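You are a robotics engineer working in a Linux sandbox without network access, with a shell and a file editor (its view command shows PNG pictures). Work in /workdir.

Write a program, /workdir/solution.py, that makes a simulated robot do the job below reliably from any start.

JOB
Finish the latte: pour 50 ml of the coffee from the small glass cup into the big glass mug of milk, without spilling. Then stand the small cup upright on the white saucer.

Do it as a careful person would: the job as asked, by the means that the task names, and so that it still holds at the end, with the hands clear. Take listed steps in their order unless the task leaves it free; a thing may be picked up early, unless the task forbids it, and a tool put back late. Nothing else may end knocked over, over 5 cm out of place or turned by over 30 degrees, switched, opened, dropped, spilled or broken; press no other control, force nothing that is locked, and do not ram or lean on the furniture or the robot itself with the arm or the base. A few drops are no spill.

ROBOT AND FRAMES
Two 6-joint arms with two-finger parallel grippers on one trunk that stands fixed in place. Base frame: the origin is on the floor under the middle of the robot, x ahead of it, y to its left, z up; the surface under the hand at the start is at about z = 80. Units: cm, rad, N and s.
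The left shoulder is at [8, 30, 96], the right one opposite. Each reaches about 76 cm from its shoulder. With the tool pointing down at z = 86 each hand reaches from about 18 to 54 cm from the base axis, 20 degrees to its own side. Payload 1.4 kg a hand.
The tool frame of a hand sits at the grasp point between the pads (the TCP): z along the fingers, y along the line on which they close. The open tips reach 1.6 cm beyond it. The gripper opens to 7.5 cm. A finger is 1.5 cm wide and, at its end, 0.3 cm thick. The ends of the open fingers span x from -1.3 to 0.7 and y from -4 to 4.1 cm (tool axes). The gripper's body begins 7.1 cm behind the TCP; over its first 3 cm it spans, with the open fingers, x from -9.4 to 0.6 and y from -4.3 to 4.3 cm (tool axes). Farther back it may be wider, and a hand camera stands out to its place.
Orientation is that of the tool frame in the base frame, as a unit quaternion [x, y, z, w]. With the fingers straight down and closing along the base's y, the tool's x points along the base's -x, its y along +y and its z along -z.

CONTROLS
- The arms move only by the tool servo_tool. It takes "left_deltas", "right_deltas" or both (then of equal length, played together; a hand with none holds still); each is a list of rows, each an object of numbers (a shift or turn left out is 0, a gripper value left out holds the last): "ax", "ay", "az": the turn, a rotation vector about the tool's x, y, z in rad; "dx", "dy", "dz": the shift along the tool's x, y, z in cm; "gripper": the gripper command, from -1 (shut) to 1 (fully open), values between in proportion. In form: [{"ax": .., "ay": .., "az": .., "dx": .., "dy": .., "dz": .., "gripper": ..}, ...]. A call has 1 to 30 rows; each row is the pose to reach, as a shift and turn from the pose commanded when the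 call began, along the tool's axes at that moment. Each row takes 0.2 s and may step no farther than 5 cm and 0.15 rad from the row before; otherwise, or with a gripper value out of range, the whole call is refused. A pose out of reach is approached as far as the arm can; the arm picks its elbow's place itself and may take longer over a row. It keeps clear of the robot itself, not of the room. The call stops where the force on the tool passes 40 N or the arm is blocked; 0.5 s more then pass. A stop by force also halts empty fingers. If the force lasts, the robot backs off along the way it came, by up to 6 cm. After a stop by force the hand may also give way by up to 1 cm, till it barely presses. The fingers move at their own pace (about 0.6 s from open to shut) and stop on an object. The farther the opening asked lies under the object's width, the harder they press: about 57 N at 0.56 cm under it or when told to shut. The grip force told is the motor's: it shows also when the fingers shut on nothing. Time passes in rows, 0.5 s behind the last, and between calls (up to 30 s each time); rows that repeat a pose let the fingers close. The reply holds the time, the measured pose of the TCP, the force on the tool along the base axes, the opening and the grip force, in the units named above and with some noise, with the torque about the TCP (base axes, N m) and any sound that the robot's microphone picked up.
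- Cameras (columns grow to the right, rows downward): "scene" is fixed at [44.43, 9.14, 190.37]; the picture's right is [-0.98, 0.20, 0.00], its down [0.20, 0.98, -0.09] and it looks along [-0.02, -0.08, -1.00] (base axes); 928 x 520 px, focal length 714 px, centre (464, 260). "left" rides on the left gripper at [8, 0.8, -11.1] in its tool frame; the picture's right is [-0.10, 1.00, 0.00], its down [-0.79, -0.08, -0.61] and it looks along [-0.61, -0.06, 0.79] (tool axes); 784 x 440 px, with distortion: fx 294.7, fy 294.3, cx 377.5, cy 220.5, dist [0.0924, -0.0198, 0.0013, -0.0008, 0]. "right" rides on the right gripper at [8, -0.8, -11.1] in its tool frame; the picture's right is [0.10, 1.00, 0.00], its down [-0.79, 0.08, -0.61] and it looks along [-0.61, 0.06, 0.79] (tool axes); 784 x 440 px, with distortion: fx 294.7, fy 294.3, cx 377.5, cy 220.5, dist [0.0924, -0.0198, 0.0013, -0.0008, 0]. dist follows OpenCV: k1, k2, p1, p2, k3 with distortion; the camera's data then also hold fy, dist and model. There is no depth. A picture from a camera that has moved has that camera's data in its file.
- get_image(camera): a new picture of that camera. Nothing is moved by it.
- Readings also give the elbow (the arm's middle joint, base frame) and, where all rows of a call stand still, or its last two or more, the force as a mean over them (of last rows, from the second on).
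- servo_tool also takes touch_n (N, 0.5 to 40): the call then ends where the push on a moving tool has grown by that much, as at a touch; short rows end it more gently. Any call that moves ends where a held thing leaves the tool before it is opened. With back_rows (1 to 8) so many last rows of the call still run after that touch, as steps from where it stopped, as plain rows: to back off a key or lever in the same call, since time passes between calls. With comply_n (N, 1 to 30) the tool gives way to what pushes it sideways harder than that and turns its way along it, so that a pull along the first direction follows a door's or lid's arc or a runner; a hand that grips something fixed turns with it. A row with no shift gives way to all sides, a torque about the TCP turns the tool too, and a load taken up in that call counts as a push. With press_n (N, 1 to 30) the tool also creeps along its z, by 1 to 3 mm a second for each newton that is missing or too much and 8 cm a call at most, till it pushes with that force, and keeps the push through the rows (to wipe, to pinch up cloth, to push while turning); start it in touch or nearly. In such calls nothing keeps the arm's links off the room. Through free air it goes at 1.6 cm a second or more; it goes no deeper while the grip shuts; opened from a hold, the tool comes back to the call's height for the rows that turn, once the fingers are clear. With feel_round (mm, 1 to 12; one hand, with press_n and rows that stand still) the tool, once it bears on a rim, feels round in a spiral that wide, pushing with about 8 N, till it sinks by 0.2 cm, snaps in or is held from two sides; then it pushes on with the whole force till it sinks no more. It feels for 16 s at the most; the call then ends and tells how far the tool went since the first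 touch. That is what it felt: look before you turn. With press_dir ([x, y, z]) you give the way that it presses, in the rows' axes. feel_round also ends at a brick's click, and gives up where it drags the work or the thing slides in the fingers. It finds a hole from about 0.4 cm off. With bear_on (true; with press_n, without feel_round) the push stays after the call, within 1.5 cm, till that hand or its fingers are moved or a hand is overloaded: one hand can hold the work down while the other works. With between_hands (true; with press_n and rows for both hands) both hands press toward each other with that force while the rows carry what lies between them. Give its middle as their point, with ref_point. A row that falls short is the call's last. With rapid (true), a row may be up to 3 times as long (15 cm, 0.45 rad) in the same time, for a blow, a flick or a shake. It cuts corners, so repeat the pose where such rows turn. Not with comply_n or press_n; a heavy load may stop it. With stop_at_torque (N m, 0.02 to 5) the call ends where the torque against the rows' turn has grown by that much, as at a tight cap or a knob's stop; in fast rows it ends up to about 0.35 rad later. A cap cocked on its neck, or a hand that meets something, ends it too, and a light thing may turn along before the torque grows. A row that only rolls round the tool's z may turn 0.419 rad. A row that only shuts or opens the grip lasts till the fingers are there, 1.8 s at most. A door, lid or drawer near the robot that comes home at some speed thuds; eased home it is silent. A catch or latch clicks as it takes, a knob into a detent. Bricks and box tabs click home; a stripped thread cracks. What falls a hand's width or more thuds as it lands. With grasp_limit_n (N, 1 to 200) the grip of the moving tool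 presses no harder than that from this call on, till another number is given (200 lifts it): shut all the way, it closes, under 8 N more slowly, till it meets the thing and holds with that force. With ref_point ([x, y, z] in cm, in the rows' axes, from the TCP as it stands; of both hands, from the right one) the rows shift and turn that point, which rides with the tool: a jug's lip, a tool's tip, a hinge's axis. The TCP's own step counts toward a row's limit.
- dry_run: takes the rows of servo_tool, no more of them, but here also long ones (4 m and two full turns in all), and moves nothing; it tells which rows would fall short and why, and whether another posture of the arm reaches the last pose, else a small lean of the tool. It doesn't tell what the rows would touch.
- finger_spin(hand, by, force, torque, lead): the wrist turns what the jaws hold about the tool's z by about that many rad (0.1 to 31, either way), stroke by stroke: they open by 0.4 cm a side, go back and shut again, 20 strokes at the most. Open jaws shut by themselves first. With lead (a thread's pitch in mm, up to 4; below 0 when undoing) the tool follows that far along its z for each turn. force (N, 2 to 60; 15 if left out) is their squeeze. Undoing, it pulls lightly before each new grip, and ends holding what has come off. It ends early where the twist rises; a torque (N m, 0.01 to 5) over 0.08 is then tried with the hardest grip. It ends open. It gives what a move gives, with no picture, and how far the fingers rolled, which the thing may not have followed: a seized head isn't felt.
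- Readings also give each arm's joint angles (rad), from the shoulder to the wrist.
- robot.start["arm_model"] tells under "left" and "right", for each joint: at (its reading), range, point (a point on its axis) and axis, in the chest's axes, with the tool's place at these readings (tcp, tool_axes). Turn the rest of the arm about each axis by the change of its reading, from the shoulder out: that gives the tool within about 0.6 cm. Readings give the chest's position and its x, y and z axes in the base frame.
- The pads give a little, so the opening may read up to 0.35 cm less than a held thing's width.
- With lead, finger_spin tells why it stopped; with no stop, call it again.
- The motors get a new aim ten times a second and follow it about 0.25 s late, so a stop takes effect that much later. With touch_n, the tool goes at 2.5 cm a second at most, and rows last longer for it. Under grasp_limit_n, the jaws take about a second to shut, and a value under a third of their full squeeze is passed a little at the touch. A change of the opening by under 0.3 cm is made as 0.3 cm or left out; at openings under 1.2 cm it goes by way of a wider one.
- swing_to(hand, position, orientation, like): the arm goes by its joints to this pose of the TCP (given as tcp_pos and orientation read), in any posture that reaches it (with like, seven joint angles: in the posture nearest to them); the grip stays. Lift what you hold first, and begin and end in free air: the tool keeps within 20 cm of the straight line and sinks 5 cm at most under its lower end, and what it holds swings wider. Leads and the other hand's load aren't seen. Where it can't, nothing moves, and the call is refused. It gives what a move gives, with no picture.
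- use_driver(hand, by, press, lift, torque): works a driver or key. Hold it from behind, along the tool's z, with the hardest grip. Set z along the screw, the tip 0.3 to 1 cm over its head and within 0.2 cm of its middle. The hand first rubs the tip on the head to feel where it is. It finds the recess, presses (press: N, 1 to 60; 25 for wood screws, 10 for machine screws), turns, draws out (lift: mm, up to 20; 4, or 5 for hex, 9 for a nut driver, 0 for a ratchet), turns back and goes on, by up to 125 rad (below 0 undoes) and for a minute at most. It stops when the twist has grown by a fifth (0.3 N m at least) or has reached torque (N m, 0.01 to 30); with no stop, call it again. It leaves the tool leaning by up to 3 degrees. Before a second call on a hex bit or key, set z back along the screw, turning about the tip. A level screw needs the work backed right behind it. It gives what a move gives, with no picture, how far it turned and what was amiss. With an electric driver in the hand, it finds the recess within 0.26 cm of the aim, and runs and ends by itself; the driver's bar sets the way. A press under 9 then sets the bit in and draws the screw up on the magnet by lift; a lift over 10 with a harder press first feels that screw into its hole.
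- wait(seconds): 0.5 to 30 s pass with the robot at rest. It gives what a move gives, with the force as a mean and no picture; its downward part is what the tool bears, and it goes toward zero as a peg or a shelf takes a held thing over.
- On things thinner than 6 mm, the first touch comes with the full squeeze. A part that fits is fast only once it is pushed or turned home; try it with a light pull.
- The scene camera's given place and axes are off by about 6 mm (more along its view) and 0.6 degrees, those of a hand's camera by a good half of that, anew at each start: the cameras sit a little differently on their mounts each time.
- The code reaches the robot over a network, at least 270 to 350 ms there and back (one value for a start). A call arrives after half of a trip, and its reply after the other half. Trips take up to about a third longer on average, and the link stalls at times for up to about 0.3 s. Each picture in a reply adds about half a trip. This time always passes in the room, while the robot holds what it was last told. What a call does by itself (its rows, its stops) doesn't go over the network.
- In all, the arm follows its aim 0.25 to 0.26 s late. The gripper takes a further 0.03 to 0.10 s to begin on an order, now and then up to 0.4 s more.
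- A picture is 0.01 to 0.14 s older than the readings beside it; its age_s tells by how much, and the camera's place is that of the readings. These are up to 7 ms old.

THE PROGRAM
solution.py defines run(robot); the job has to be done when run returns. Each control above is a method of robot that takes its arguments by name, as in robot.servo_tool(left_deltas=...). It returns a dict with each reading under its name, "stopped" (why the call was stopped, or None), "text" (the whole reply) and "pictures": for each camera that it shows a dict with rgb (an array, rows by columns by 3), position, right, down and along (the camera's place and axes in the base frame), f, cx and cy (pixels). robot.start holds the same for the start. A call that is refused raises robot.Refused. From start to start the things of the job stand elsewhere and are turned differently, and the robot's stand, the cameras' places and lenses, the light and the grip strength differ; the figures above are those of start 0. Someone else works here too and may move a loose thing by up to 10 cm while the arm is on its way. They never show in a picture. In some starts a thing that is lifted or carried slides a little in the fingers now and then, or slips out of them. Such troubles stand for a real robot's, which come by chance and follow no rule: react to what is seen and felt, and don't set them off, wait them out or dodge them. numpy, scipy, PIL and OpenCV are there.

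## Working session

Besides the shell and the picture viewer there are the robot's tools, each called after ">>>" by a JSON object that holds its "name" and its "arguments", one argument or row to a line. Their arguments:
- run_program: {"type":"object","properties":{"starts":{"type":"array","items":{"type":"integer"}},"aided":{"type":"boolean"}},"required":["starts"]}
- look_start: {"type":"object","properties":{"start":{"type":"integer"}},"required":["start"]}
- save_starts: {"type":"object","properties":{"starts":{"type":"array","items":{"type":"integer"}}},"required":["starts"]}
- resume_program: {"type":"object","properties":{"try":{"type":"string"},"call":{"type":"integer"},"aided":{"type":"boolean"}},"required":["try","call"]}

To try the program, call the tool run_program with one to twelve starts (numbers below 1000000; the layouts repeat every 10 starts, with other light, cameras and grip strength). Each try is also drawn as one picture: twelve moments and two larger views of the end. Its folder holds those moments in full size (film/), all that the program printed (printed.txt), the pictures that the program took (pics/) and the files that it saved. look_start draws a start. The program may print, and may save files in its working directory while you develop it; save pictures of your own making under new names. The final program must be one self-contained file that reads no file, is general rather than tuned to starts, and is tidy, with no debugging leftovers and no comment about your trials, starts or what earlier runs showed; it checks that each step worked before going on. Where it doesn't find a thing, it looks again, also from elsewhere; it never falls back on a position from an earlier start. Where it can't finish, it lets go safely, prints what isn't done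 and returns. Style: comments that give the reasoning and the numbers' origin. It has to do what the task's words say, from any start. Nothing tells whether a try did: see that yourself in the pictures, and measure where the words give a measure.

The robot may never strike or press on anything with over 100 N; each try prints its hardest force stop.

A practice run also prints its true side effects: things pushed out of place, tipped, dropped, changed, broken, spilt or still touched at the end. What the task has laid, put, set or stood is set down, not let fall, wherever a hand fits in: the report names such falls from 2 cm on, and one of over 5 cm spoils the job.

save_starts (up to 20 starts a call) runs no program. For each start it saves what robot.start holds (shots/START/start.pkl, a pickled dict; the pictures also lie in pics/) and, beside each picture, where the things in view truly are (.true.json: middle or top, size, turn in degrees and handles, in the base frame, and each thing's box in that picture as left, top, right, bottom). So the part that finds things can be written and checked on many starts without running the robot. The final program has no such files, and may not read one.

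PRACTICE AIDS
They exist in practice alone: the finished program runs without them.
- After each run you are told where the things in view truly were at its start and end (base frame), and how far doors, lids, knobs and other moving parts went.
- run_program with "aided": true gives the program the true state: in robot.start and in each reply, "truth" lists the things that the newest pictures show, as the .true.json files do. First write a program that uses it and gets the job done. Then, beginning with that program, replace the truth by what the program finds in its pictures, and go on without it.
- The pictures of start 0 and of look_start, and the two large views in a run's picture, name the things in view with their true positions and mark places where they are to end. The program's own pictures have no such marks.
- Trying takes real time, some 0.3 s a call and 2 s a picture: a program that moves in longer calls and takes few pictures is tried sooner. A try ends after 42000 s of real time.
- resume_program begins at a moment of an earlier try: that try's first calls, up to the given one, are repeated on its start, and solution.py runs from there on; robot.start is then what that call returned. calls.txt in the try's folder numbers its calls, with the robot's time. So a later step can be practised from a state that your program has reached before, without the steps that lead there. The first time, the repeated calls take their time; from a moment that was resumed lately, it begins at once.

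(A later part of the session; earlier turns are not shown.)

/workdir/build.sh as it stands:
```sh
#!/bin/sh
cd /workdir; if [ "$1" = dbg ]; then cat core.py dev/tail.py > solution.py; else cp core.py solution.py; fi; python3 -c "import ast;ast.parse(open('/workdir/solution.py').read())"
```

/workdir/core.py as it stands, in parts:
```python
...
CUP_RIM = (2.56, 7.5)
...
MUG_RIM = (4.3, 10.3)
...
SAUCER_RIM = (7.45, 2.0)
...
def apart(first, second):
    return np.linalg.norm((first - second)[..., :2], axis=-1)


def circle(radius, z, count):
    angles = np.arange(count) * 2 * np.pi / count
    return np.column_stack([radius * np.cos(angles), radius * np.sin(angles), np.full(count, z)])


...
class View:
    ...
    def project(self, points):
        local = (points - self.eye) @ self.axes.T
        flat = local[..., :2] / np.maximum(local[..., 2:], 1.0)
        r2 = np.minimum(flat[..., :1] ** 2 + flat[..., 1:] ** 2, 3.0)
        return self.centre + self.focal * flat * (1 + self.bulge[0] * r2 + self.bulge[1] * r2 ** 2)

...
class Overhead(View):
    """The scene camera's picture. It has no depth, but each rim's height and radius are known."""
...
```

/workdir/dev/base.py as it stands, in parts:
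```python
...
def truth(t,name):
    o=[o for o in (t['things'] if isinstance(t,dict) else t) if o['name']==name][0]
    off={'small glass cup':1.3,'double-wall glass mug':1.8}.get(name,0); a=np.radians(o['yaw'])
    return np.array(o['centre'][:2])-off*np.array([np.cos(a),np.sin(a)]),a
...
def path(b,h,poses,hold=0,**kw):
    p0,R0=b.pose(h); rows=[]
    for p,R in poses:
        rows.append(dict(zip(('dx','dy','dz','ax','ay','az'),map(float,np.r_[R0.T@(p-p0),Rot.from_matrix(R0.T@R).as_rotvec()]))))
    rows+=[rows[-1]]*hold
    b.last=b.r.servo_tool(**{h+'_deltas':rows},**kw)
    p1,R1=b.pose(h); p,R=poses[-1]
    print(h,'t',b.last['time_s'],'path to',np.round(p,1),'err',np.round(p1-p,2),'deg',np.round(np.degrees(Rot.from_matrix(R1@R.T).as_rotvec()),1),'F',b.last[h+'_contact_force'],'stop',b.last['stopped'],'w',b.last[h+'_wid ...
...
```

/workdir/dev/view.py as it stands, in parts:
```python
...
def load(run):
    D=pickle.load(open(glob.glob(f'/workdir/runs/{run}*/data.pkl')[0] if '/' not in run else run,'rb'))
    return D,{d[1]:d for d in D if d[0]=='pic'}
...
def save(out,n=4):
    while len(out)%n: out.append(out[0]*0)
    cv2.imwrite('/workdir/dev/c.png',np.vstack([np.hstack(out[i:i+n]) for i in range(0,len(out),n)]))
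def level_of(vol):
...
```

```bash
cd /workdir; sed -n 760,1060p core.py
```

```text
            if to_pour and plan_pour(arm, self.mug, np.pi, GRASP.inverse()):
                for worth, heading in plans[:8]:
                    pour = plan_pour(arm, self.mug, wrap(self.handle - heading), GRASP.inverse())
                    if pour:
                        options.append((10 + worth + pour[1], arm, heading))
        if not options:
            raise Trouble("no hand can get at the cup")
        return max(options, key=lambda option: option[0])[1:]

    def approach(self, arm, heading):
        """Bring the open fingers around the cup, looking at each stop. Returns False if it isn't where it was."""
        cup = upright(self.cup, heading)
        start = drawn_back(cup @ GRASP, 10.0)
        arm.move(start.shifted((TRAVEL_HEIGHT - start.place[2]) * UP))
        if self.anything_moved():
            return False
        # The first stop is high enough for any error of the overhead camera; at the second the
        # fingertips are just short of the glass; the last ones trim the grasp.
        spread = 1.3
        for back in (10.0, 6.0, 0.0, 0.0, 0.0):
            arm.move(drawn_back(cup @ GRASP, back), speed=8.0, within=0.3)
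            seen = find_near(arm.look(), cup_outline, cup, spread, least=0.45)
            if seen is None:
                break
            # A standing cup is upright, so its lean is the error of the readings; half is taken over at each look.
            cup, spread = Pose(seen.place, cup.toward(seen, 0.5).axes), 0.6
            miss = np.linalg.norm((cup @ GRASP).place - arm.pose.place)
            if miss < 0.3:
                break
        if seen is None or miss > 0.6:
            arm.back_off(10.0 - back)
            return False
        self.in_hand = arm.pose.inverse() @ seen
        return True

    def lift(self):
        """Raise the cup in two steps. If it slides in the fingers, stand it back and return False."""
        arm, stood = self.holder, self.cup_pose()
        # Friction and the new load eat up to 2 cm of the first step.
        for height, speed in ((arm.pose.place[2] + 4.0, 5.0), (TRAVEL_HEIGHT, 8.0)):
            arm.move(arm.pose.shifted((height - arm.pose.place[2]) * UP), speed)
            self.see_held_cup()
            if self.has_slid():
                print("the cup has slid in the fingers; taking it anew")
                self.set_down(Pose(np.append(self.cup_pose().place[:2], stood.place[2]), stood.axes))
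                return False
        return True

    def pick_up(self, to_pour):
        for _ in range(6):
            self.survey()
            arm, heading = self.choose_grasp(to_pour)
            if not self.approach(arm, heading):
                continue
            if not arm.grip():
                arm.release()
                arm.back_off()
                continue
            self.held_handle = wrap(self.handle - heading)
            view = self.see_held_cup()
            if to_pour:
                # The cup still stands on the counter, so the surface is square to its axis.
                self.gauge(view, self.cup_pose().axes[:, 2])
            if self.lift():
                return
        raise Trouble("couldn't take hold of the cup")

    # ---- pouring

    def gauge(self, view, up=UP):
        """Add what this view shows of the coffee's level to the readings."""
        volume, clarity = read_coffee(view, self.cup_pose(), up)
        if clarity > 0.5:
            self.readings.append(volume)
        if self.total is not None and self.readings:
            self.poured = self.total - self.coffee

    def tilt(self, pour, start, end, extra, rate=0.3):
        """Tilt from start to end at rate (rad/s), extra cm higher than need be."""
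        pour.in_hand = self.in_hand
        count = int(np.clip(np.ceil(abs(end - start) / (0.2 * rate)), 3, 30))
        # What the hand is off the path by fades out over the first four rows.
        off = pour.tool(start, extra).inverse() @ self.holder.pose
        self.holder.follow([pour.tool(start + (end - start) * row / count, extra)
                            @ off.toward(upright([0, 0, 0]), min(1.0, row / min(count, 4))) for row in range(1, count + 1)])

    def aim(self, pour, look_tilt):
        """With the cup tilted short of pouring, find the mug in the hand's picture and line up over it."""
        spread = 1.3
        for _ in range(4):
            view = self.see_held_cup()
            rim = find_near(view, past(self.cup_pose(), mug_outline), upright(pour.rim), spread, least=0.36)
            if rim is None or self.has_slid():
                return False
            pour.rim, pour.in_hand, spread = rim.place, self.in_hand, 0.7
            goal = pour.tool(look_tilt, 2.0)
            if np.linalg.norm(goal.place - self.holder.pose.place) < 1.0:
                self.gauge(view)
                return pour.slack(self.holder) > 0.0
            self.holder.move(goal, speed=6.0)
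        return False

    def pour_stage(self, pour, look_tilt, last_tilt):
        """Tilt the lined-up cup to last_tilt and back upright, reading on the way what is left."""
        self.total, self.readings = self.poured + self.coffee, []
        # Briskly, since a trickle runs down the outer wall.
        self.tilt(pour, look_tilt, last_tilt, 0.0)
        # On the way back the hand lags below its path, so that runs higher.
        stops = (last_tilt, look_tilt, look_tilt / 2, 0.0)
        for start, end in zip(stops, stops[1:]):
            self.tilt(pour, start, end, 2.0)
            self.gauge(self.see_held_cup())
        print(f"{self.poured:.1f} ml poured, {self.coffee:.1f} ml left in the cup")

    def pour_stages(self, pour):
        """Pour until the mug has the wanted amount. Returns False if the mug or the grasp has to be seen to first."""
        self.holder.move(pour.tool(0.0, 3.5), speed=8.0, within=1.0)
        view = self.see_held_cup()
        if self.has_slid():
            return False
        self.gauge(view)
        # The tilt asked for beyond the one that just keeps what then remains; unknown until a stage is measured.
        offset = None
        for _ in range(6):
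            if self.poured > WANTED - SHORTFALL:
                return True
            if self.coffee < 5.0:
                raise Trouble("the cup is empty")
            # Margins of 6 and 7 degrees for the error of the readings and for sloshing.
            pour.first_tilt = tilt_that_keeps(self.coffee) - 0.1
            look_tilt = min(np.radians(26), pour.first_tilt - 0.12)
            self.tilt(pour, 0.0, look_tilt, 2.0, rate=0.25)
            if not self.aim(pour, look_tilt):
                self.tilt(pour, look_tilt, 0.0, 3.5)
                return False
            # The readings may be off by 6 degrees, about 10 ml, and what is poured can't be taken back.
            before, missing = self.coffee, WANTED - self.poured
            keep = before - missing + (min(10.0, missing) if offset is None else 0.0)
            last_tilt = tilt_that_keeps(keep) + (offset or 0.0)
            self.pour_stage(pour, look_tilt, last_tilt)
            # If nothing ran, the offset is a little more than that; over 12 degrees it would be a misreading.
            offset = min(0.21, last_tilt - tilt_that_keeps(self.coffee) + (0.04 if before - self.coffee < 1.5 else 0.0))
        raise Trouble("the coffee doesn't run as it should")

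    def pour(self):
        for _ in range(8):
            if self.holder is None:
                self.pick_up(to_pour=True)
            self.survey()
            plan = None if self.has_slid() else plan_pour(self.holder, self.mug, self.held_handle, self.in_hand)
            if plan is None:
                self.put_aside(to_pour=True)
            elif self.pour_stages(plan[0]):
                return
        raise Trouble("couldn't line the cup up over the mug")

    # ---- setting down

    def plan_stance(self, arm):
        """The best heading for this arm to stand the cup on the saucer, as (worth, heading), or None."""
        plans = []
        for heading in arm.radial(self.saucer) + np.radians(np.arange(-45, 46, 15)):
            worth = stance_worth(arm, self.scene, self.saucer + SAUCER_WELL * UP, heading, self.mug, None)
            if worth is not None:
                plans.append((worth, heading))
        return max(plans, default=None)

    def set_down(self, cup):
        """Lower the cup from over this pose until it stands, let go and draw back.

        The joints' friction passes for a light touch, so the cup is taken to stand when the hand stops
        following its command. The arm is so soft that each cm of that presses with only about 5 N.
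        """
        arm, pressed = self.holder, 0.0
        if self.cup_pose().place[2] > cup.place[2] + 5.0:
            self.carry(cup.shifted(3.5 * UP), within=0.6)
            self.see_held_cup()
        tool = cup @ self.in_hand.inverse()
        for _ in range(14):
            above = arm.pose.place[2] - tool.place[2]
            arm.move(tool.shifted((above - 0.7) * UP))
            now = arm.pose.place[2] - tool.place[2]
            pressed = max(0.0, pressed + now - (above - 0.7))
            # Higher than the readings can err, it takes more to tell a stand from sticking joints.
            if pressed > (1.2 if now < 1.2 else 3.0):
                break
        else:
            raise Trouble("found nothing to stand the cup on")
        # Without its push the hand stays put when the fingers open.
        arm.move(arm.pose.shifted(pressed * UP))
        arm.release()
        arm.back_off()

    def put_aside(self, to_pour):
        """Stand the cup on a free spot that both arms reach, turned so that the next grasp has room."""
        for _ in range(3):
            spot, heading = self.choose_spot(to_pour)
            self.carry_high(spot, heading)
            if not self.anything_moved():
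                break
            self.survey()
        else:
            raise Trouble("the things keep moving")
        self.see_held_cup()
        self.set_down(upright(spot, heading))

    def choose_spot(self, to_pour):
        arm = self.holder
        spots = counter_grid((36, 52), (-16, 17), 2.0)
        # Room for the cup's handle (5.4 cm) and for the errors; the best spot is the middle of both arms' reach.
        spots = spots[(apart(spots, self.mug) > MUG_HANDLE_REACH + 8.0) & (apart(spots, self.saucer) > SAUCER_RIM[0] + 7.0)]
        crowded = self.scene.clutter(spots[:, None] + np.vstack([circle(r, 0.0, 12) for r in (2.0, 5.0)]))
        taker = min(self.arms, key=lambda a: apart(a.base, self.mug if to_pour else self.saucer))
        for spot in spots[np.argsort(apart(spots, np.array([41.0, 0.0, 0.0])) + 30 * crowded)][:12]:
            plans = []
            for heading in arm.radial(spot) + np.radians(np.arange(-60, 61, 15)):
                worth = stance_worth(arm, self.scene, spot, heading, self.mug, self.saucer)
                after = [] if worth is None else plan_grasps(taker, self.scene, spot, heading + self.held_handle,
                                                             self.mug, self.saucer)
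                if after:
                    plans.append((worth + after[0][0], heading))
            if plans:
                return spot, max(plans)[1]
        raise Trouble("no free spot on the counter for the cup")

    def put_on_saucer(self, heading):
        """Leaves the cup in the hand if the saucer isn't where it was."""
        way = level_way(heading)
        rim, to_well = upright(self.saucer + SAUCER_RIM[1] * UP, heading), upright((SAUCER_WELL - SAUCER_RIM[1]) * UP)
        self.carry_high(self.saucer - 7.0 * way, heading)
        self.see_held_cup()
        # From behind and above, the held cup hides little of the saucer's rim.
        for back, height, spread in ((7.0, 6.0, 1.3), (2.5, 3.5, 0.6)):
            self.carry((rim @ to_well).shifted(height * UP - back * way), within=0.5)
            view = self.see_held_cup()
            seen = find_near(view, past(self.cup_pose(), saucer_outline), rim, spread, least=0.55)
            if seen is None:
                self.holder.rise(speed=8.0)
                return
            # The saucer is level, so its lean is the error of the readings.
            rim = Pose(seen.place, rim.toward(seen, 0.5).axes)
        self.carry((rim @ to_well).shifted(2.2 * UP), speed=6.0)
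        self.set_down(rim @ to_well)

    def serve(self):
        for _ in range(8):
            self.survey()
            if self.holder is None:
                # The saucer's flat well is 3 cm in radius and the cup's foot 2 cm.
                if apart(self.cup, self.saucer) < 1.5:
                    return
                self.pick_up(to_pour=False)
                continue
            plan = self.plan_stance(self.holder)
            if plan is None:
                self.put_aside(to_pour=False)
            else:
                self.put_on_saucer(plan[1])
        raise Trouble("couldn't stand the cup in the middle of the saucer")

    # ---- when something goes wrong

    def attempt(self, step):
        """Do a step; if the cup slips out, clear the hand away and look for it again. Returns what went wrong, or None."""
        for _ in range(4):
            try:
                return step()
            except CupLost as loss:
                print(loss)
                arm = self.holder
                # Some coffee may have gone with it, so the level is read anew.
                self.readings, self.total = [], None
                arm.release()
                arm.back_off()
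            except (Trouble, self.robot.Refused) as trouble:
                return str(trouble)
        return "the cup keeps slipping out of the fingers"

    def let_go(self):
        """Stand the cup down if a hand still has it, and take both hands away."""
        if self.holder:
            self.survey()
            self.put_aside(to_pour=False)
        for arm in self.arms:
            arm.park()


def run(robot):
    job = Job(robot)
    failure = job.attempt(job.pour)
    if failure:
        print(f"not done: {job.poured:.0f} of {WANTED:.0f} ml are poured ({failure})")
    failure = job.attempt(job.serve)
    if failure:
        print(f"not done: the cup is not on the saucer ({failure})")
    failure = job.attempt(job.let_go)
    if failure:
        print(f"not done: the hands are not clear ({failure})")
```

```bash
cd /workdir; sed -i 's/^_PEEK=.*/_PEEK=False; _DUMP=None/' dev/tail.py; ./build.sh dbg; cut -c1-250 runs/015_start27/log.txt | head -120
```

```text
   2.2 # 1 left 7 move<rise<park [39.48, 30.25, 97.98] w 7.5 0.1 F [-2.7, 0.2, -2.4] 
   4.3 # 2 left 6 move<park<survey [31.99, 39.07, 99.78] w 7.5 0.1 F [5.3, -0.5, 1.7] 
   6.5 # 3 right 7 move<rise<park [39.58, -30.23, 97.81] w 7.5 0.1 F [-1.6, -0.3, -2.1] 
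   8.6 # 4 right 6 move<park<survey [32.25, -38.9, 100.03] w 7.5 0.1 F [0.0, 1.0, -0.2] 
   8.6 SURVEY [[34.6, 7.2, 80.0], [59.8, 3.0, 80.0], [57.1, -18.6, 80.0], -120.0]
   8.6 CHOOSE_GRASP ('left', -89, 'handle rel', -31)
  21.4 # 6 left 29 move<approach<pick_up [34.39, 15.5, 98.33] w 7.5 0.2 F [1.0, 0.8, 0.6] 
  27.6 # 8 left 9 move<approach<pick_up [34.54, 15.39, 89.67] w 7.5 0.1 F [-2.1, 1.2, 1.3] 
  29.1 # 9 left 2 move<approach<pick_up [34.24, 15.31, 89.06] w 7.5 0.1 F [1.5, 1.3, -0.1] 
  29.1 FIT 10 approach score 0.72 at [35.56, 7.33, 79.32] d [0.96, 0.13, -0.68] lean [1.5, 1.9, -0.0] [([34.7, 5.9, 83.8], -121.0, 0)]
  32.2 # 11 left 5 move<approach<pick_up [35.69, 12.12, 86.79] w 7.5 0.1 F [-0.5, 0.9, 2.2] 
  33.5 # 12 left 2 move<approach<pick_up [35.34, 12.21, 85.98] w 7.5 0.0 F [-0.4, 0.9, -0.7] 
  34.8 # 13 left 2 move<approach<pick_up [35.37, 12.36, 85.96] w 7.5 0.1 F [-3.0, 0.4, -0.9] 
  36.0 # 14 left 2 move<approach<pick_up [35.52, 12.26, 86.12] w 7.5 0.1 F [1.7, -0.5, -1.7] 
  36.0 FIT 15 approach score 0.7 at [35.79, 6.88, 79.27] d [0.23, -0.45, -0.05] lean [-1.9, 0.3, 0.0] [([34.7, 5.9, 83.8], -121.0, 0)]
  39.1 # 16 left 6 move<approach<pick_up [36.23, 7.01, 83.36] w 7.5 0.0 F [-0.3, 1.8, 1.9] 
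  40.4 # 17 left 2 move<approach<pick_up [35.97, 7.15, 82.63] w 7.5 0.2 F [-4.5, 1.1, 3.1] 
  40.4 FIT 18 approach score 0.66 at [36.09, 7.08, 79.36] d [0.3, 0.2, 0.08] lean [2.4, -0.8, -0.0] [([34.7, 5.9, 83.8], -121.0, 0)]
  44.1 # 19 left 1 grip<pick_up<_p<attempt [35.95, 7.02, 82.54] w 5.31 10.4 F [0.6, -0.3, -0.5] 
  46.0 # 20 left 2 grip<pick_up<_p<attempt [35.94, 7.01, 82.54] w 5.25 52.3 F [-0.4, 1.1, 1.6] 
  46.0 FIT 21 see_held_cup score 0.64 at [36.31, 7.01, 79.39] d [0.26, 0.08, 0.12] lean [0.0, -0.3, -0.0] [([34.9, 5.9, 83.8], -120.0, 0)]
  46.0 SEE_HELD_CUP ('tcp in cup', [-0.17, -0.23, 3.22], 'rot', [-0.9, -2.1, -0.1])
  46.0 LEVEL 21 70.6 0.98
  50.6 # 22 left 6 move<lift<pick_up [35.35, 7.37, 85.45] w 5.46 53.5 F [1.4, -1.1, -3.0] 
  50.6 FIT 23 see_held_cup score 0.36 at [35.56, 7.65, 80.81] d [0.1, 0.24, -1.41] lean [2.6, -0.1, -0.1] [([34.4, 6.0, 84.1], -114.0, 1)]
  50.6 FIT 23 see_held_cup score 0.66 at [35.62, 7.21, 79.69] d [0.16, -0.19, -1.03] lean [-0.9, -1.0, -0.0] [([34.4, 6.0, 84.1], -114.0, 1)]
  50.6 SEE_HELD_CUP ('tcp in cup', [-0.44, -0.38, 5.74], 'rot', [-1.8, -1.2, -0.1])
  53.3 # 24 left 2 move<set_down<lift [35.44, 7.44, 85.22] w 5.46 53.9 F [1.5, -0.2, -1.5] 
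  54.6 # 25 left 2 move<set_down<lift [35.65, 7.24, 85.18] w 5.46 54.1 F [-4.2, -0.1, 2.3] 
  56.0 # 26 left 2 move<set_down<lift [35.68, 7.17, 85.14] w 5.46 53.8 F [-5.0, 0.5, 3.1] 
  57.3 # 27 left 2 move<set_down<lift [34.9, 7.43, 85.25] w 5.46 54.2 F [-3.1, 0.3, -3.5] 
  58.6 # 28 left 1 release<set_down<lift<pick_up [35.16, 7.32, 85.7] w 7.5 0.0 F [1.7, -1.1, -1.0] 
  61.5 # 29 left 10 move<back_off<set_down [35.22, 15.26, 91.37] w 7.5 0.0 F [-0.8, -2.1, -3.1] 
  63.5 # 30 left 5 move<rise<back_off [35.25, 15.5, 98.34] w 7.5 0.1 F [-1.2, -0.9, -1.9] 
  68.8 # 31 left 22 move<park<survey [32.1, 38.71, 99.68] w 7.5 0.1 F [-2.0, -1.6, -2.6] 
  68.8 SURVEY [[33.7, 7.2, 80.0], [59.8, 3.0, 80.0], [57.1, -18.6, 80.0], -117.0]
  68.8 CHOOSE_GRASP ('left', -94, 'handle rel', -23)
  81.7 # 33 left 30 move<approach<pick_up [34.65, 15.86, 98.23] w 7.5 0.1 F [-3.4, 0.1, -1.0] 
  88.1 # 35 left 9 move<approach<pick_up [34.55, 15.35, 89.68] w 7.5 0.1 F [0.3, 0.8, 1.3] 
  89.3 # 36 left 2 move<approach<pick_up [34.19, 15.24, 89.15] w 7.5 0.1 F [-2.6, -0.8, 0.6] 
  89.3 FIT 37 approach score 0.72 at [34.48, 7.42, 79.41] d [0.78, 0.22, -0.59] lean [2.4, 1.4, 0.0] [([33.8, 6.0, 83.8], -115.0, 0)]
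  92.1 # 38 left 4 move<approach<pick_up [35.02, 12.07, 86.76] w 7.5 0.1 F [-0.7, 0.7, 1.0] 
  93.4 # 39 left 2 move<approach<pick_up [34.83, 12.29, 86.23] w 7.5 0.1 F [-0.7, 0.9, 0.5] 
  93.4 FIT 40 approach score 0.69 at [34.38, 5.63, 78.74] d [-0.09, -1.79, -0.67] lean [0.2, 0.8, 0.0] [([33.8, 6.0, 83.8], -115.0, 0)]
  97.0 # 41 left 8 move<approach<pick_up [34.72, 5.78, 82.41] w 7.5 0.1 F [0.8, 1.4, 1.7] 
  98.2 # 42 left 2 move<approach<pick_up [34.4, 5.81, 82.0] w 7.5 0.1 F [1.1, 0.2, 1.6] 
  98.2 FIT 43 approach score 0.61 at [34.91, 6.36, 79.19] d [0.53, 0.73, 0.44] lean [3.6, -0.7, -0.1] [([33.8, 6.0, 83.8], -115.0, 0)]
 100.7 # 44 left 2 move<approach<pick_up [34.57, 6.22, 82.13] w 7.5 0.1 F [-2.7, 0.2, -0.4] 
 101.9 # 45 left 2 move<approach<pick_up [34.82, 6.29, 82.29] w 7.5 0.0 F [-1.0, -0.3, -1.7] 
 103.2 # 46 left 2 move<approach<pick_up [35.08, 6.23, 82.69] w 7.5 0.0 F [2.4, 0.3, -3.4] 
 103.2 FIT 47 approach score 0.65 at [35.22, 7.32, 79.48] d [0.31, 0.96, 0.29] lean [-1.1, -0.8, -0.0] [([33.8, 6.0, 83.8], -115.0, 0)]
 105.7 # 48 left 2 move<approach<pick_up [35.43, 7.4, 82.8] w 7.5 0.2 F [2.2, -1.4, -1.7] 
 105.7 FIT 49 approach score 0.64 at [35.19, 7.4, 79.48] d [-0.03, 0.08, 0.0] lean [-0.1, -0.5, -0.0] [([33.8, 6.0, 83.8], -115.0, 0)]
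 109.5 # 50 left 1 grip<pick_up<_p<attempt [35.34, 7.45, 82.91] w 5.28 10.0 F [2.7, -0.2, 0.6] 
 111.4 # 51 left 2 grip<pick_up<_p<attempt [35.33, 7.44, 82.91] w 5.22 51.3 F [1.3, -1.1, 0.7] 
 111.4 FIT 52 see_held_cup score 0.66 at [35.58, 7.3, 79.46] d [0.48, -0.13, -0.13] lean [0.4, 0.8, 0.0] [([34.3, 6.0, 83.8], -116.0, 0)]
 111.4 SEE_HELD_CUP ('tcp in cup', [-0.28, -0.3, 3.43], 'rot', [0.3, 0.5, 0.4])
 111.4 LEVEL 52 69.1 0.98
 115.3 # 53 left 6 move<lift<pick_up [34.8, 7.78, 86.21] w 5.22 50.8 F [-0.6, -1.5, -4.4] 
 115.3 FIT 54 see_held_cup score 0.7 at [35.0, 7.66, 82.8] d [0.02, -0.03, 0.04] lean [-0.7, 0.1, 0.0] [([33.7, 6.3, 87.1], -116.0, 2)]
 115.3 SEE_HELD_CUP ('tcp in cup', [-0.27, -0.31, 3.42], 'rot', [0.3, 0.8, 0.4])
 119.8 # 55 left 12 move<lift<pick_up [34.86, 7.99, 98.28] w 5.46 54.4 F [-0.3, -0.8, -3.7] 
 119.8 FIT 56 see_held_cup score 0.35 at [35.09, 7.88, 93.49] d [0.04, -0.02, -1.36] lean [-0.0, -1.9, -0.1] [([33.7, 6.0, 96.7], -118.0, 9)]
 119.8 FIT 56 see_held_cup score 0.67 at [34.81, 6.57, 91.99] d [-0.24, -1.33, -1.35] lean [-4.0, 1.6, 0.2] [([33.7, 6.0, 96.7], -118.0, 9)]
 119.8 SEE_HELD_CUP ('tcp in cup', [-1.33, -0.41, 6.29], 'rot', [1.7, 4.9, 0.4])
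 124.2 # 57 left 9 move<carry<set_down [34.92, 7.45, 90.24] w 5.46 54.5 F [-2.8, 1.1, -1.1] 
 125.4 # 58 left 2 move<carry<set_down [34.5, 7.6, 89.36] w 5.46 53.9 F [-1.0, 1.6, 0.5] 
 125.4 FIT 59 see_held_cup score 0.69 at [34.79, 6.57, 83.07] d [0.02, 0.04, 0.06] lean [-0.2, -0.2, -0.0] [([33.5, 5.8, 87.7], -118.0, 5)]
 125.4 SEE_HELD_CUP ('tcp in cup', [-1.3, -0.41, 6.27], 'rot', [1.6, 5.0, 0.4])
 127.8 # 60 left 2 move<set_down<lift [34.5, 7.63, 88.55] w 5.46 53.6 F [3.8, -0.9, -1.0] 
 129.1 # 61 left 2 move<set_down<lift [34.78, 7.63, 87.9] w 5.46 53.5 F [3.5, -0.9, 0.0] 
 130.3 # 62 left 2 move<set_down<lift [34.54, 7.64, 87.36] w 5.46 54.1 F [-0.1, 0.2, 1.2] 
 131.6 # 63 left 2 move<set_down<lift [34.45, 7.64, 86.64] w 5.46 54.3 F [0.1, 0.6, -0.1] 
 132.8 # 64 left 2 move<set_down<lift [34.66, 7.61, 85.93] w 5.46 53.7 F [1.1, 0.3, 1.0] 
 134.1 # 65 left 2 move<set_down<lift [34.87, 7.33, 85.69] w 5.46 53.6 F [0.3, 1.4, 3.9] 
 135.6 # 66 left 2 move<set_down<lift [34.89, 7.29, 85.65] w 5.46 53.8 F [-2.6, 2.9, 6.7] 
 137.0 # 67 left 2 move<set_down<lift [34.42, 7.6, 85.69] w 5.46 53.9 F [1.1, -1.4, -2.2] 
 138.3 # 68 left 1 release<set_down<lift<pick_up [34.43, 7.56, 85.78] w 7.44 0.1 F [-2.5, 0.5, -1.1] 
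 141.2 # 69 left 10 move<back_off<set_down [34.79, 14.7, 92.17] w 7.44 0.1 F [-0.5, -1.4, -3.0] 
 142.9 # 70 left 4 move<rise<back_off [34.98, 14.69, 98.25] w 7.44 0.1 F [0.9, -1.2, -2.8] 
 148.4 # 71 left 23 move<park<survey [32.1, 38.8, 99.73] w 7.44 0.0 F [-2.0, -0.6, -1.8] 
 148.4 SURVEY [[33.4, 6.9, 80.0], [59.8, 3.0, 80.0], [57.1, -18.6, 80.0], -117.0]
 148.4 CHOOSE_GRASP ('left', -90, 'handle rel', -27)
 163.2 # 73 left 29 move<approach<pick_up [33.6, 15.61, 98.2] w 7.44 0.2 F [-3.5, -0.6, -0.1] 
 169.5 # 75 left 9 move<approach<pick_up [33.54, 15.1, 89.69] w 7.44 0.0 F [-1.1, -0.3, 1.8] 
 170.8 # 76 left 2 move<approach<pick_up [33.43, 15.06, 89.26] w 7.44 0.0 F [-0.8, -1.0, 1.1] 
 170.8 FIT 77 approach score 0.73 at [34.11, 6.91, 79.17] d [0.71, 0.01, -0.83] lean [6.0, 2.0, -0.0] [([33.3, 5.5, 83.8], -116.0, 0)]
 174.0 # 78 left 5 move<approach<pick_up [34.15, 11.38, 86.46] w 7.44 0.1 F [-0.4, 1.4, 1.1] 
 174.0 FIT 79 approach score 0.68 at [34.28, 6.48, 79.25] d [0.17, -0.43, 0.08] lean [-2.5, 0.9, 0.1] [([33.3, 5.5, 83.8], -116.0, 0)]
 177.2 # 80 left 6 move<approach<pick_up [34.42, 6.51, 82.73] w 7.44 0.0 F [-0.5, 2.1, 2.6] 
 177.2 FIT 81 approach score 0.68 at [34.59, 6.71, 79.4] d [0.31, 0.23, 0.15] lean [0.6, -1.0, -0.0] [([33.3, 5.5, 83.8], -116.0, 0)]
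 179.4 # 82 left 2 move<approach<pick_up [34.47, 6.67, 82.66] w 7.44 0.1 F [-2.3, 0.5, 1.8] 
 179.4 FIT 83 approach score 0.67 at [34.76, 6.82, 79.41] d [0.17, 0.11, 0.01] lean [0.3, -0.9, -0.0] [([33.3, 5.5, 83.8], -116.0, 0)]
 181.9 # 84 left 2 move<approach<pick_up [34.69, 6.93, 82.59] w 7.44 0.0 F [-3.3, -0.4, 0.8] 
 181.9 FIT 85 approach score 0.66 at [34.75, 6.81, 79.42] d [-0.01, -0.02, 0.01] lean [-0.3, -0.2, -0.0] [([33.3, 5.5, 83.8], -116.0, 0)]
 185.5 # 86 left 1 grip<pick_up<_p<attempt [34.81, 7.0, 82.63] w 5.22 9.6 F [-0.7, 0.4, 0.2] 
 187.3 # 87 left 2 grip<pick_up<_p<attempt [34.81, 7.0, 82.63] w 5.19 53.0 F [-1.8, 0.2, 0.3] 
 187.3 FIT 88 see_held_cup score 0.67 at [35.15, 6.86, 79.42] d [0.28, -0.01, -0.04] lean [0.6, 0.1, 0.0] [([33.8, 5.5, 83.8], -116.0, 0)]
 187.3 SEE_HELD_CUP ('tcp in cup', [-0.25, -0.19, 3.18], 'rot', [-0.3, 0.5, -0.3])
 187.3 LEVEL 88 68.4 0.97
 191.4 # 89 left 6 move<lift<pick_up [34.24, 7.33, 85.44] w 5.19 52.9 F [0.2, 0.5, -3.4] 
 191.4 FIT 90 see_held_cup score 0.7 at [34.48, 7.21, 82.2] d [0.17, -0.04, -0.05] lean [0.3, -0.1, -0.0] [([33.2, 5.8, 86.5], -116.0, 2)]
 191.4 SEE_HELD_CUP ('tcp in cup', [-0.27, -0.25, 3.19], 'rot', [-0.3, 0.4, -0.3])
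 196.0 # 91 left 13 move<lift<pick_up [34.13, 7.45, 98.48] w 5.43 54.1 F [-0.2, -0.1, -3.4] 
 196.0 FIT 92 see_held_cup score 0.18 at [34.34, 7.69, 95.27] d [0.05, 0.32, -0.0] lean [0.0, 1.3, 0.1] [([33.3, 5.5, 97.4], -116.0, 9)]
 196.0 FIT 92 see_held_cup score 0.68 at [34.53, 6.31, 92.84] d [0.24, -1.06, -0.93] lean [-7.1, -1.8, 0.1] [([33.3, 5.5, 97.4], -116.0, 9)]
 196.0 SEE_HELD_CUP ('tcp in cup', [-0.77, -0.38, 5.7], 'rot', [-2.1, 7.5, -0.2])
 200.6 # 93 left 10 move<carry<set_down [34.44, 6.73, 89.74] w 5.43 53.8 F [1.3, 0.5, 0.9] 
 201.9 # 94 left 2 move<carry<set_down [34.19, 6.93, 88.35] w 5.43 53.8 F [-3.6, 1.2, -0.9] 
 201.9 FIT 95 see_held_cup score 0.73 at [34.54, 6.29, 82.64] d [-0.01, -0.09, 0.02] lean [-0.1, 0.2, 0.0] [([33.3, 5.2, 87.0], -116.0, 3)]
 201.9 SEE_HELD_CUP ('tcp in cup', [-0.8, -0.39, 5.69], 'rot', [-2.0, 7.5, -0.2])
 204.3 # 96 left 2 move<set_down<lift [34.23, 6.86, 87.89] w 5.43 53.6 F [1.2, 1.4, 0.9] 
 205.6 # 97 left 2 move<set_down<lift [34.17, 6.88, 87.23] w 5.43 53.0 F [0.8, 1.2, 1.1] 
 206.9 # 98 left 2 move<set_down<lift [34.08, 6.87, 86.43] w 5.43 54.0 F [-1.6, 0.9, -0.4] 
 208.2 # 99 left 2 move<set_down<lift [34.14, 6.93, 85.68] w 5.43 53.9 F [-2.2, 0.8, 0.0] 
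 209.5 # 100 left 2 move<set_down<lift [34.3, 6.84, 85.23] w 5.43 54.3 F [-0.7, 0.6, 3.1] 
 210.8 # 101 left 2 move<set_down<lift [34.6, 6.56, 85.19] w 5.43 53.3 F [1.5, 1.5, 6.2] 
 212.1 # 102 left 2 move<set_down<lift [34.58, 6.42, 85.14] w 5.4 53.6 F [1.9, 0.3, 6.8] 
 213.4 # 103 left 2 move<set_down<lift [33.99, 6.74, 85.18] w 5.4 52.9 F [0.7, -0.6, -1.9] 
 214.7 # 104 left 1 release<set_down<lift<pick_up [33.82, 6.87, 85.13] w 7.5 0.0 F [0.6, -0.6, -2.1] 
```

```bash
cd /workdir; grep -E "CHOOSE|SEE_HELD|grip<|lift<pick_up \[" runs/015_start27/log.txt | cut -c1-200 | tail -32; cat dev/t15.py; ls runs
```

```text
  68.8 CHOOSE_GRASP ('left', -94, 'handle rel', -23)
 109.5 # 50 left 1 grip<pick_up<_p<attempt [35.34, 7.45, 82.91] w 5.28 10.0 F [2.7, -0.2, 0.6] 
 111.4 # 51 left 2 grip<pick_up<_p<attempt [35.33, 7.44, 82.91] w 5.22 51.3 F [1.3, -1.1, 0.7] 
 111.4 SEE_HELD_CUP ('tcp in cup', [-0.28, -0.3, 3.43], 'rot', [0.3, 0.5, 0.4])
 115.3 # 53 left 6 move<lift<pick_up [34.8, 7.78, 86.21] w 5.22 50.8 F [-0.6, -1.5, -4.4] 
 115.3 SEE_HELD_CUP ('tcp in cup', [-0.27, -0.31, 3.42], 'rot', [0.3, 0.8, 0.4])
 119.8 # 55 left 12 move<lift<pick_up [34.86, 7.99, 98.28] w 5.46 54.4 F [-0.3, -0.8, -3.7] 
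 119.8 SEE_HELD_CUP ('tcp in cup', [-1.33, -0.41, 6.29], 'rot', [1.7, 4.9, 0.4])
 125.4 SEE_HELD_CUP ('tcp in cup', [-1.3, -0.41, 6.27], 'rot', [1.6, 5.0, 0.4])
 138.3 # 68 left 1 release<set_down<lift<pick_up [34.43, 7.56, 85.78] w 7.44 0.1 F [-2.5, 0.5, -1.1] 
 148.4 CHOOSE_GRASP ('left', -90, 'handle rel', -27)
 185.5 # 86 left 1 grip<pick_up<_p<attempt [34.81, 7.0, 82.63] w 5.22 9.6 F [-0.7, 0.4, 0.2] 
 187.3 # 87 left 2 grip<pick_up<_p<attempt [34.81, 7.0, 82.63] w 5.19 53.0 F [-1.8, 0.2, 0.3] 
 187.3 SEE_HELD_CUP ('tcp in cup', [-0.25, -0.19, 3.18], 'rot', [-0.3, 0.5, -0.3])
 191.4 # 89 left 6 move<lift<pick_up [34.24, 7.33, 85.44] w 5.19 52.9 F [0.2, 0.5, -3.4] 
 191.4 SEE_HELD_CUP ('tcp in cup', [-0.27, -0.25, 3.19], 'rot', [-0.3, 0.4, -0.3])
 196.0 # 91 left 13 move<lift<pick_up [34.13, 7.45, 98.48] w 5.43 54.1 F [-0.2, -0.1, -3.4] 
 196.0 SEE_HELD_CUP ('tcp in cup', [-0.77, -0.38, 5.7], 'rot', [-2.1, 7.5, -0.2])
 201.9 SEE_HELD_CUP ('tcp in cup', [-0.8, -0.39, 5.69], 'rot', [-2.0, 7.5, -0.2])
 214.7 # 104 left 1 release<set_down<lift<pick_up [33.82, 6.87, 85.13] w 7.5 0.0 F [0.6, -0.6, -2.1] 
 224.7 CHOOSE_GRASP ('left', -86, 'handle rel', -31)
 265.6 # 126 left 1 grip<pick_up<_p<attempt [34.66, 6.09, 83.02] w 5.31 10.6 F [1.7, -0.2, -0.5] 
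 267.5 # 127 left 2 grip<pick_up<_p<attempt [34.66, 6.09, 83.03] w 5.25 51.8 F [1.3, -1.0, 0.2] 
 267.5 SEE_HELD_CUP ('tcp in cup', [-0.0, -0.3, 3.6], 'rot', [0.3, -1.2, 0.0])
 271.5 # 129 left 6 move<lift<pick_up [33.97, 6.53, 86.35] w 5.25 51.9 F [0.8, -0.2, -4.3] 
 271.5 SEE_HELD_CUP ('tcp in cup', [0.02, -0.32, 3.6], 'rot', [0.2, -1.2, 0.0])
 275.8 # 131 left 12 move<lift<pick_up [34.0, 6.57, 98.06] w 5.22 49.7 F [0.2, 0.1, -3.8] 
 275.8 SEE_HELD_CUP ('tcp in cup', [-0.0, -0.34, 3.44], 'rot', [-0.7, 1.5, 0.0])
 287.8 SEE_HELD_CUP ('tcp in cup', [-0.08, -0.37, 3.51], 'rot', [-0.6, 1.4, 0.0])
 292.4 SEE_HELD_CUP ('tcp in cup', [-0.07, -0.22, 2.94], 'rot', [0.4, 2.1, 0.1])
 295.8 SEE_HELD_CUP ('tcp in cup', [-0.1, -0.35, 3.4], 'rot', [0.8, 2.3, 0.1])
 299.1 SEE_HELD_CUP ('tcp in cup', [-0.11, -0.36, 3.42], 'rot', [0.7, 2.4, 0.1])
"""margins of the overhead detectors on shots and on the runs' scene pictures"""
import sys,glob,json; sys.path.insert(0,'/workdir/dev')
from view import *
from base import truth
def check(pic,T,lab,acc):
    sc=Overhead(pic); S={}
    for key,name,f in (('cup','small glass cup',sc.cup_score),('mug','double-wall glass mug',sc.mug_score),('saucer','saucer',sc.saucer_score)):
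        try: c=np.r_[truth(T,name)[0],80]
        except IndexError: continue
        S[key]=c
        if key=='cup' and [o for o in T if o['name']==name][0]['centre'][2]>85: continue
        s=f(sc.PLACES); near=apart(sc.PLACES,c)<2.5; far=~near
        if key=='mug':
            try: far&=apart(sc.PLACES,np.r_[truth(T,'saucer')[0],80])>7.45
            except IndexError: pass
        acc.setdefault(key,[]).append((round(float(s[near].max()),2),round(float(s[far].max()),2),lab))
acc={}
if 'shots' in sys.argv:
  for s in range(60):
    T=json.load(open(f'/workdir/shots/{s}/pics/000_scene.true.json')); T=T['things'] if isinstance(T,dict) else T
    check(pickle.load(open(f'/workdir/shots/{s}/start.pkl','rb'))['pictures']['scene'],T,f's{s}',acc)
else:
  for f in sorted(sum([glob.glob(f'/workdir/runs/{p}*/data.pkl') for p in sys.argv[1].split(',')],[])):
    D,P=load(f)
    for d in D:
        if d[0]=='pic' and d[2]=='scene': check(d[3],d[4],f.split('/')[-2]+f':{d[1]}',acc)
for k,a in acc.items(): print(k,len(a),'median',np.median([x[0] for x in a]),'\n  weakest',sorted(a)[:7],'\n  false',sorted(a,key=lambda x:-x[1])[:4])
002_start0
003_start0
004_start0
005_start0
006_start0
009_start0
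010_start0
011_start0
012_start1
012_start2
012_start3
013_start4
013_start5
014_start16
014_start27
015_start16
015_start27
```

```bash
cd /workdir; cat > dev/t16.py <<'E'
"""show best false hits of the overhead detectors"""
import sys,glob,json; sys.path.insert(0,'/workdir/dev')
from view import *
from base import truth
from PIL import Image
tiles=[]
for s in map(int,sys.argv[1].split(',')):
    T=json.load(open(f'/workdir/shots/{s}/pics/000_scene.true.json')); T=T['things'] if isinstance(T,dict) else T
    pic=pickle.load(open(f'/workdir/shots/{s}/start.pkl','rb'))['pictures']['scene']; sc=Overhead(pic); im=np.array(pic['rgb']).copy()
    for key,name,f,col,z in (('cup','small glass cup',sc.cup_score,(255,0,0),CUP_RIM),('mug','double-wall glass mug',sc.mug_score,(0,255,0),MUG_RIM),('saucer','saucer',sc.saucer_score,(0,0,255),SAUCER_RIM)):
        c=np.r_[truth(T,name)[0],80]; v=f(sc.PLACES); far=apart(sc.PLACES,c)>2.5
        if key=='mug': far&=apart(sc.PLACES,np.r_[truth(T,'saucer')[0],80])>7.45
        p=sc.PLACES[far][v[far].argmax()]; px=sc.project(p+circle(z[0]+1,z[1],24))
        cv2.polylines(im,[px.astype(np.int32)],True,col,1); cv2.putText(im,f'{v[far].max():.2f}/{v[~far&(apart(sc.PLACES,c)<=2.5)].max():.2f}',tuple(px[0].astype(int).tolist()),0,0.45,col,1)
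    tiles.append(im)
while len(tiles)%2: tiles.append(tiles[0]*0)
Image.fromarray(np.vstack([np.hstack(tiles[i:i+2]) for i in range(0,len(tiles),2)])).save('/workdir/dev/c.png')
E
python3 dev/t16.py 7,15,32,45
```

```text
(no output)
```

View /workdir/dev/c.png

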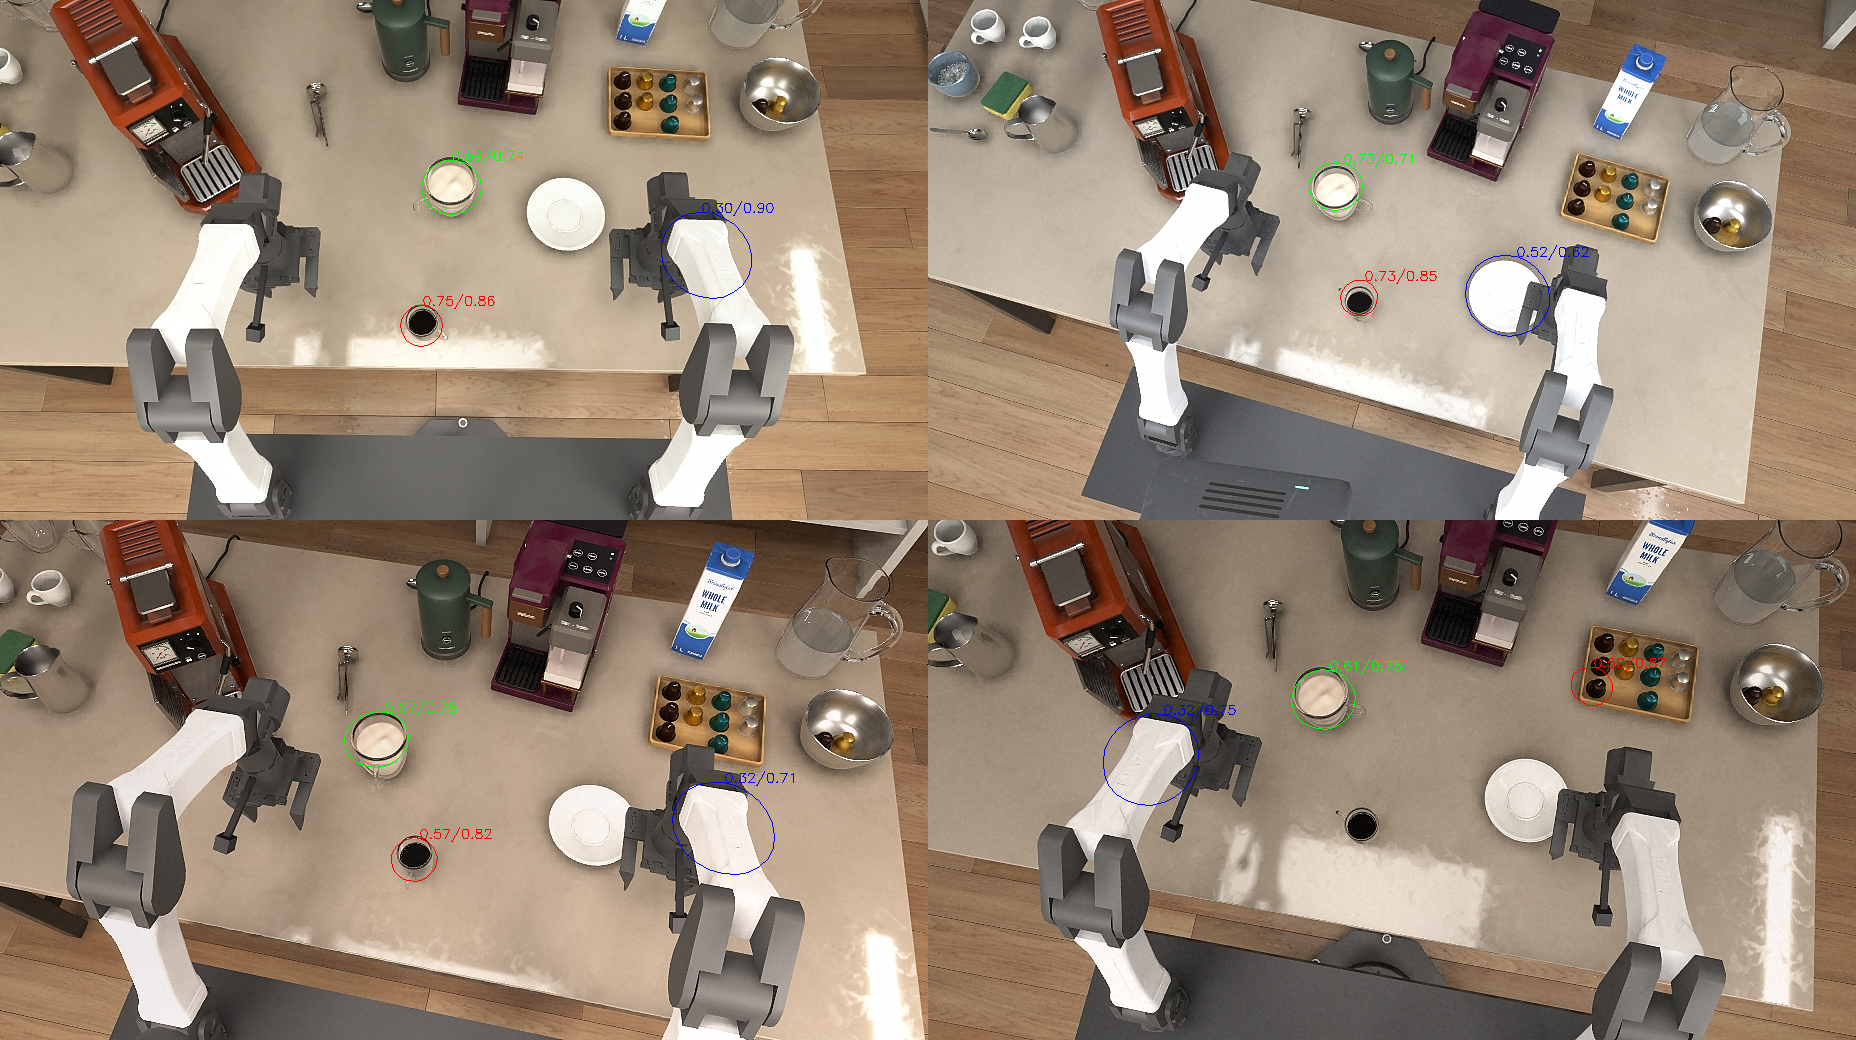

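```bash
cd /workdir; cat > dev/t17.py <<'E'
import sys,glob,json; sys.path.insert(0,'/workdir/dev')
from view import *
from base import truth
from multiprocessing import Pool
def one(s):
    T=json.load(open(f'/workdir/shots/{s}/pics/000_scene.true.json')); T=T['things'] if isinstance(T,dict) else T
    pic=pickle.load(open(f'/workdir/shots/{s}/start.pkl','rb'))['pictures']['scene']; sc=Overhead(pic); o=[]
    for key,name,f in (('cup','small glass cup',sc.cup_score),('mug','double-wall glass mug',sc.mug_score),('saucer','saucer',sc.saucer_score)):
        c=np.r_[truth(T,name)[0],80]; v=f(sc.PLACES); near=apart(sc.PLACES,c)<5; far=~near
        if key=='mug': far&=apart(sc.PLACES,np.r_[truth(T,'saucer')[0],80])>7.45
        p=sc.PLACES[near][v[near].argmax()]; o.append([*(p-c)[:2],v[near].max(),v[far].max()])
    return o
with Pool(4) as P: R=np.array(P.map(one,range(60)))
np.set_printoptions(precision=2,suppress=True,linewidth=150)
e=np.linalg.norm(R[...,:2],axis=2)
print('err rms',np.sqrt((e**2).mean(0)),'max',e.max(0),'sorted cup',np.sort(e[:,0])[-10:], np.argsort(e[:,0])[-10:])
d=np.linalg.norm(R[:,1:,:2]-R[:,:1,:2],axis=2); print('rel to cup rms',np.sqrt((d**2).mean(0)),'max',d.max(0))
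for i,k in enumerate(('cup','mug','saucer')):
    print(k,'true',np.sort(R[:,i,2])[:8],np.argsort(R[:,i,2])[:8],'false',np.sort(R[:,i,3])[-5:],np.argsort(R[:,i,3])[-5:])
E
nproc; python3 dev/t17.py
```

```text
2
err rms [1.05 0.99 0.99] max [2.08 2.6  2.38] sorted cup [1.47 1.59 1.59 1.72 1.73 1.75 1.75 1.97 2.06 2.08] [17 45  1 32 35 37 11  7 15 12]
rel to cup rms [0.55 0.53] max [1.39 1.25]
cup true [0.72 0.74 0.75 0.75 0.76 0.77 0.79 0.8 ] [27 59 47 38  8 49 26 58] false [0.52 0.52 0.52 0.52 0.52] [ 3 38  6 15 36]
mug true [0.54 0.57 0.58 0.59 0.62 0.63 0.64 0.64] [39 58  9 28 18 48 38 19] false [0.38 0.38 0.39 0.39 0.4 ] [11 24 23 32 15]
saucer true [0.5  0.62 0.62 0.65 0.69 0.69 0.7  0.71] [51 31 15 11  5 33  1 21] false [0.32 0.33 0.34 0.35 0.36] [45 31 50 26 42]
```

```bash
cd /workdir; for r in runs/01[2-5]*; do echo $r; grep -E "SURVEY|FIT [0-9]+ (approach|aim|put_on)" $r/log.txt | sed -E 's/ lean.*//' | awk '{k=$4; if($2=="SURVEY"){p="S"} else {if(p!=k) print "   ",$0; p=k}}' | cut -c1-130 | head -8; done
```

```text
runs/012_start1
      24.3 FIT 10 approach score 0.67 at [37.26, -3.2, 78.55] d [0.26, -1.1, -1.45]
      60.9 FIT 28 aim score 0.69 at [59.91, 9.94, 89.05] d [0.11, -2.06, -1.25]
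     170.9 FIT 76 approach score 0.65 at [41.65, 0.23, 80.11] d [-0.45, -0.37, 0.11]
     210.9 FIT 99 put_on_saucer score 0.85 at [52.64, -28.38, 82.76] d [0.34, -1.08, 0.76]
runs/012_start2
      24.0 FIT 10 approach score 0.64 at [40.27, 7.87, 78.96] d [2.37, -0.23, -1.04]
      61.7 FIT 31 aim score 0.74 at [57.59, 17.69, 89.5] d [1.09, -0.31, -0.8]
     185.6 FIT 84 approach score 0.62 at [41.42, 0.08, 80.64] d [0.82, 0.38, 0.64]
     218.1 FIT 101 put_on_saucer score 0.87 at [52.22, -20.32, 82.69] d [1.12, -0.22, 0.69]
runs/012_start3
      24.5 FIT 10 approach score 0.7 at [44.53, 8.56, 79.86] d [-0.27, -0.44, -0.14]
      61.4 FIT 30 aim score 0.79 at [58.37, 19.3, 89.66] d [-0.83, 0.1, -0.64]
     117.9 FIT 54 put_on_saucer score 0.84 at [44.42, -19.78, 81.25] d [-0.08, 0.02, -0.75]
runs/013_start4
      23.6 FIT 10 approach score 0.67 at [47.85, 0.77, 81.18] d [0.65, -1.63, 1.18]
      94.2 FIT 48 approach score 0.69 at [42.13, -0.33, 81.08] d [0.63, -1.23, 1.08]
     132.6 FIT 71 aim score 0.66 at [58.13, 15.71, 90.88] d [0.73, -0.79, 0.58]
runs/013_start5
      24.4 FIT 9 approach score 0.69 at [39.21, 5.34, 80.34] d [0.11, -0.96, 0.34]
      55.6 FIT 23 aim score 0.66 at [60.58, 15.73, 90.8] d [0.18, -1.97, 0.5]
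runs/014_start16
      25.1 FIT 10 approach score 0.7 at [43.3, 8.71, 80.49] d [-0.3, -0.29, 0.49]
      85.3 FIT 42 aim score 0.65 at [57.53, 20.97, 91.21] d [-0.17, -0.33, 0.91]
runs/014_start27
      27.4 FIT 9 approach score 0.69 at [35.3, 7.1, 79.45] d [0.7, -0.1, -0.55]
     114.7 FIT 51 approach score 0.66 at [43.07, -0.67, 78.76] d [1.87, -0.07, -1.24]
     175.6 FIT 84 aim score 0.55 at [60.69, 3.06, 90.07] d [0.89, 0.06, -0.23]
runs/015_start16
      26.5 FIT 10 approach score 0.69 at [43.2, 8.88, 80.58] d [-0.4, -0.12, 0.58]
      61.6 FIT 27 aim score 0.64 at [57.45, 20.94, 91.07] d [-0.55, -0.06, 0.77]
runs/015_start27
      29.1 FIT 10 approach score 0.72 at [35.56, 7.33, 79.32] d [0.96, 0.13, -0.68]
      89.3 FIT 37 approach score 0.72 at [34.48, 7.42, 79.41] d [0.78, 0.22, -0.59]
     170.8 FIT 77 approach score 0.73 at [34.11, 6.91, 79.17] d [0.71, 0.01, -0.83]
     246.6 FIT 114 approach score 0.72 at [34.05, 6.52, 79.28] d [0.95, 0.22, -0.72]
     292.4 FIT 138 aim score 0.62 at [60.42, 3.05, 90.15] d [0.62, 0.05, -0.15]
```

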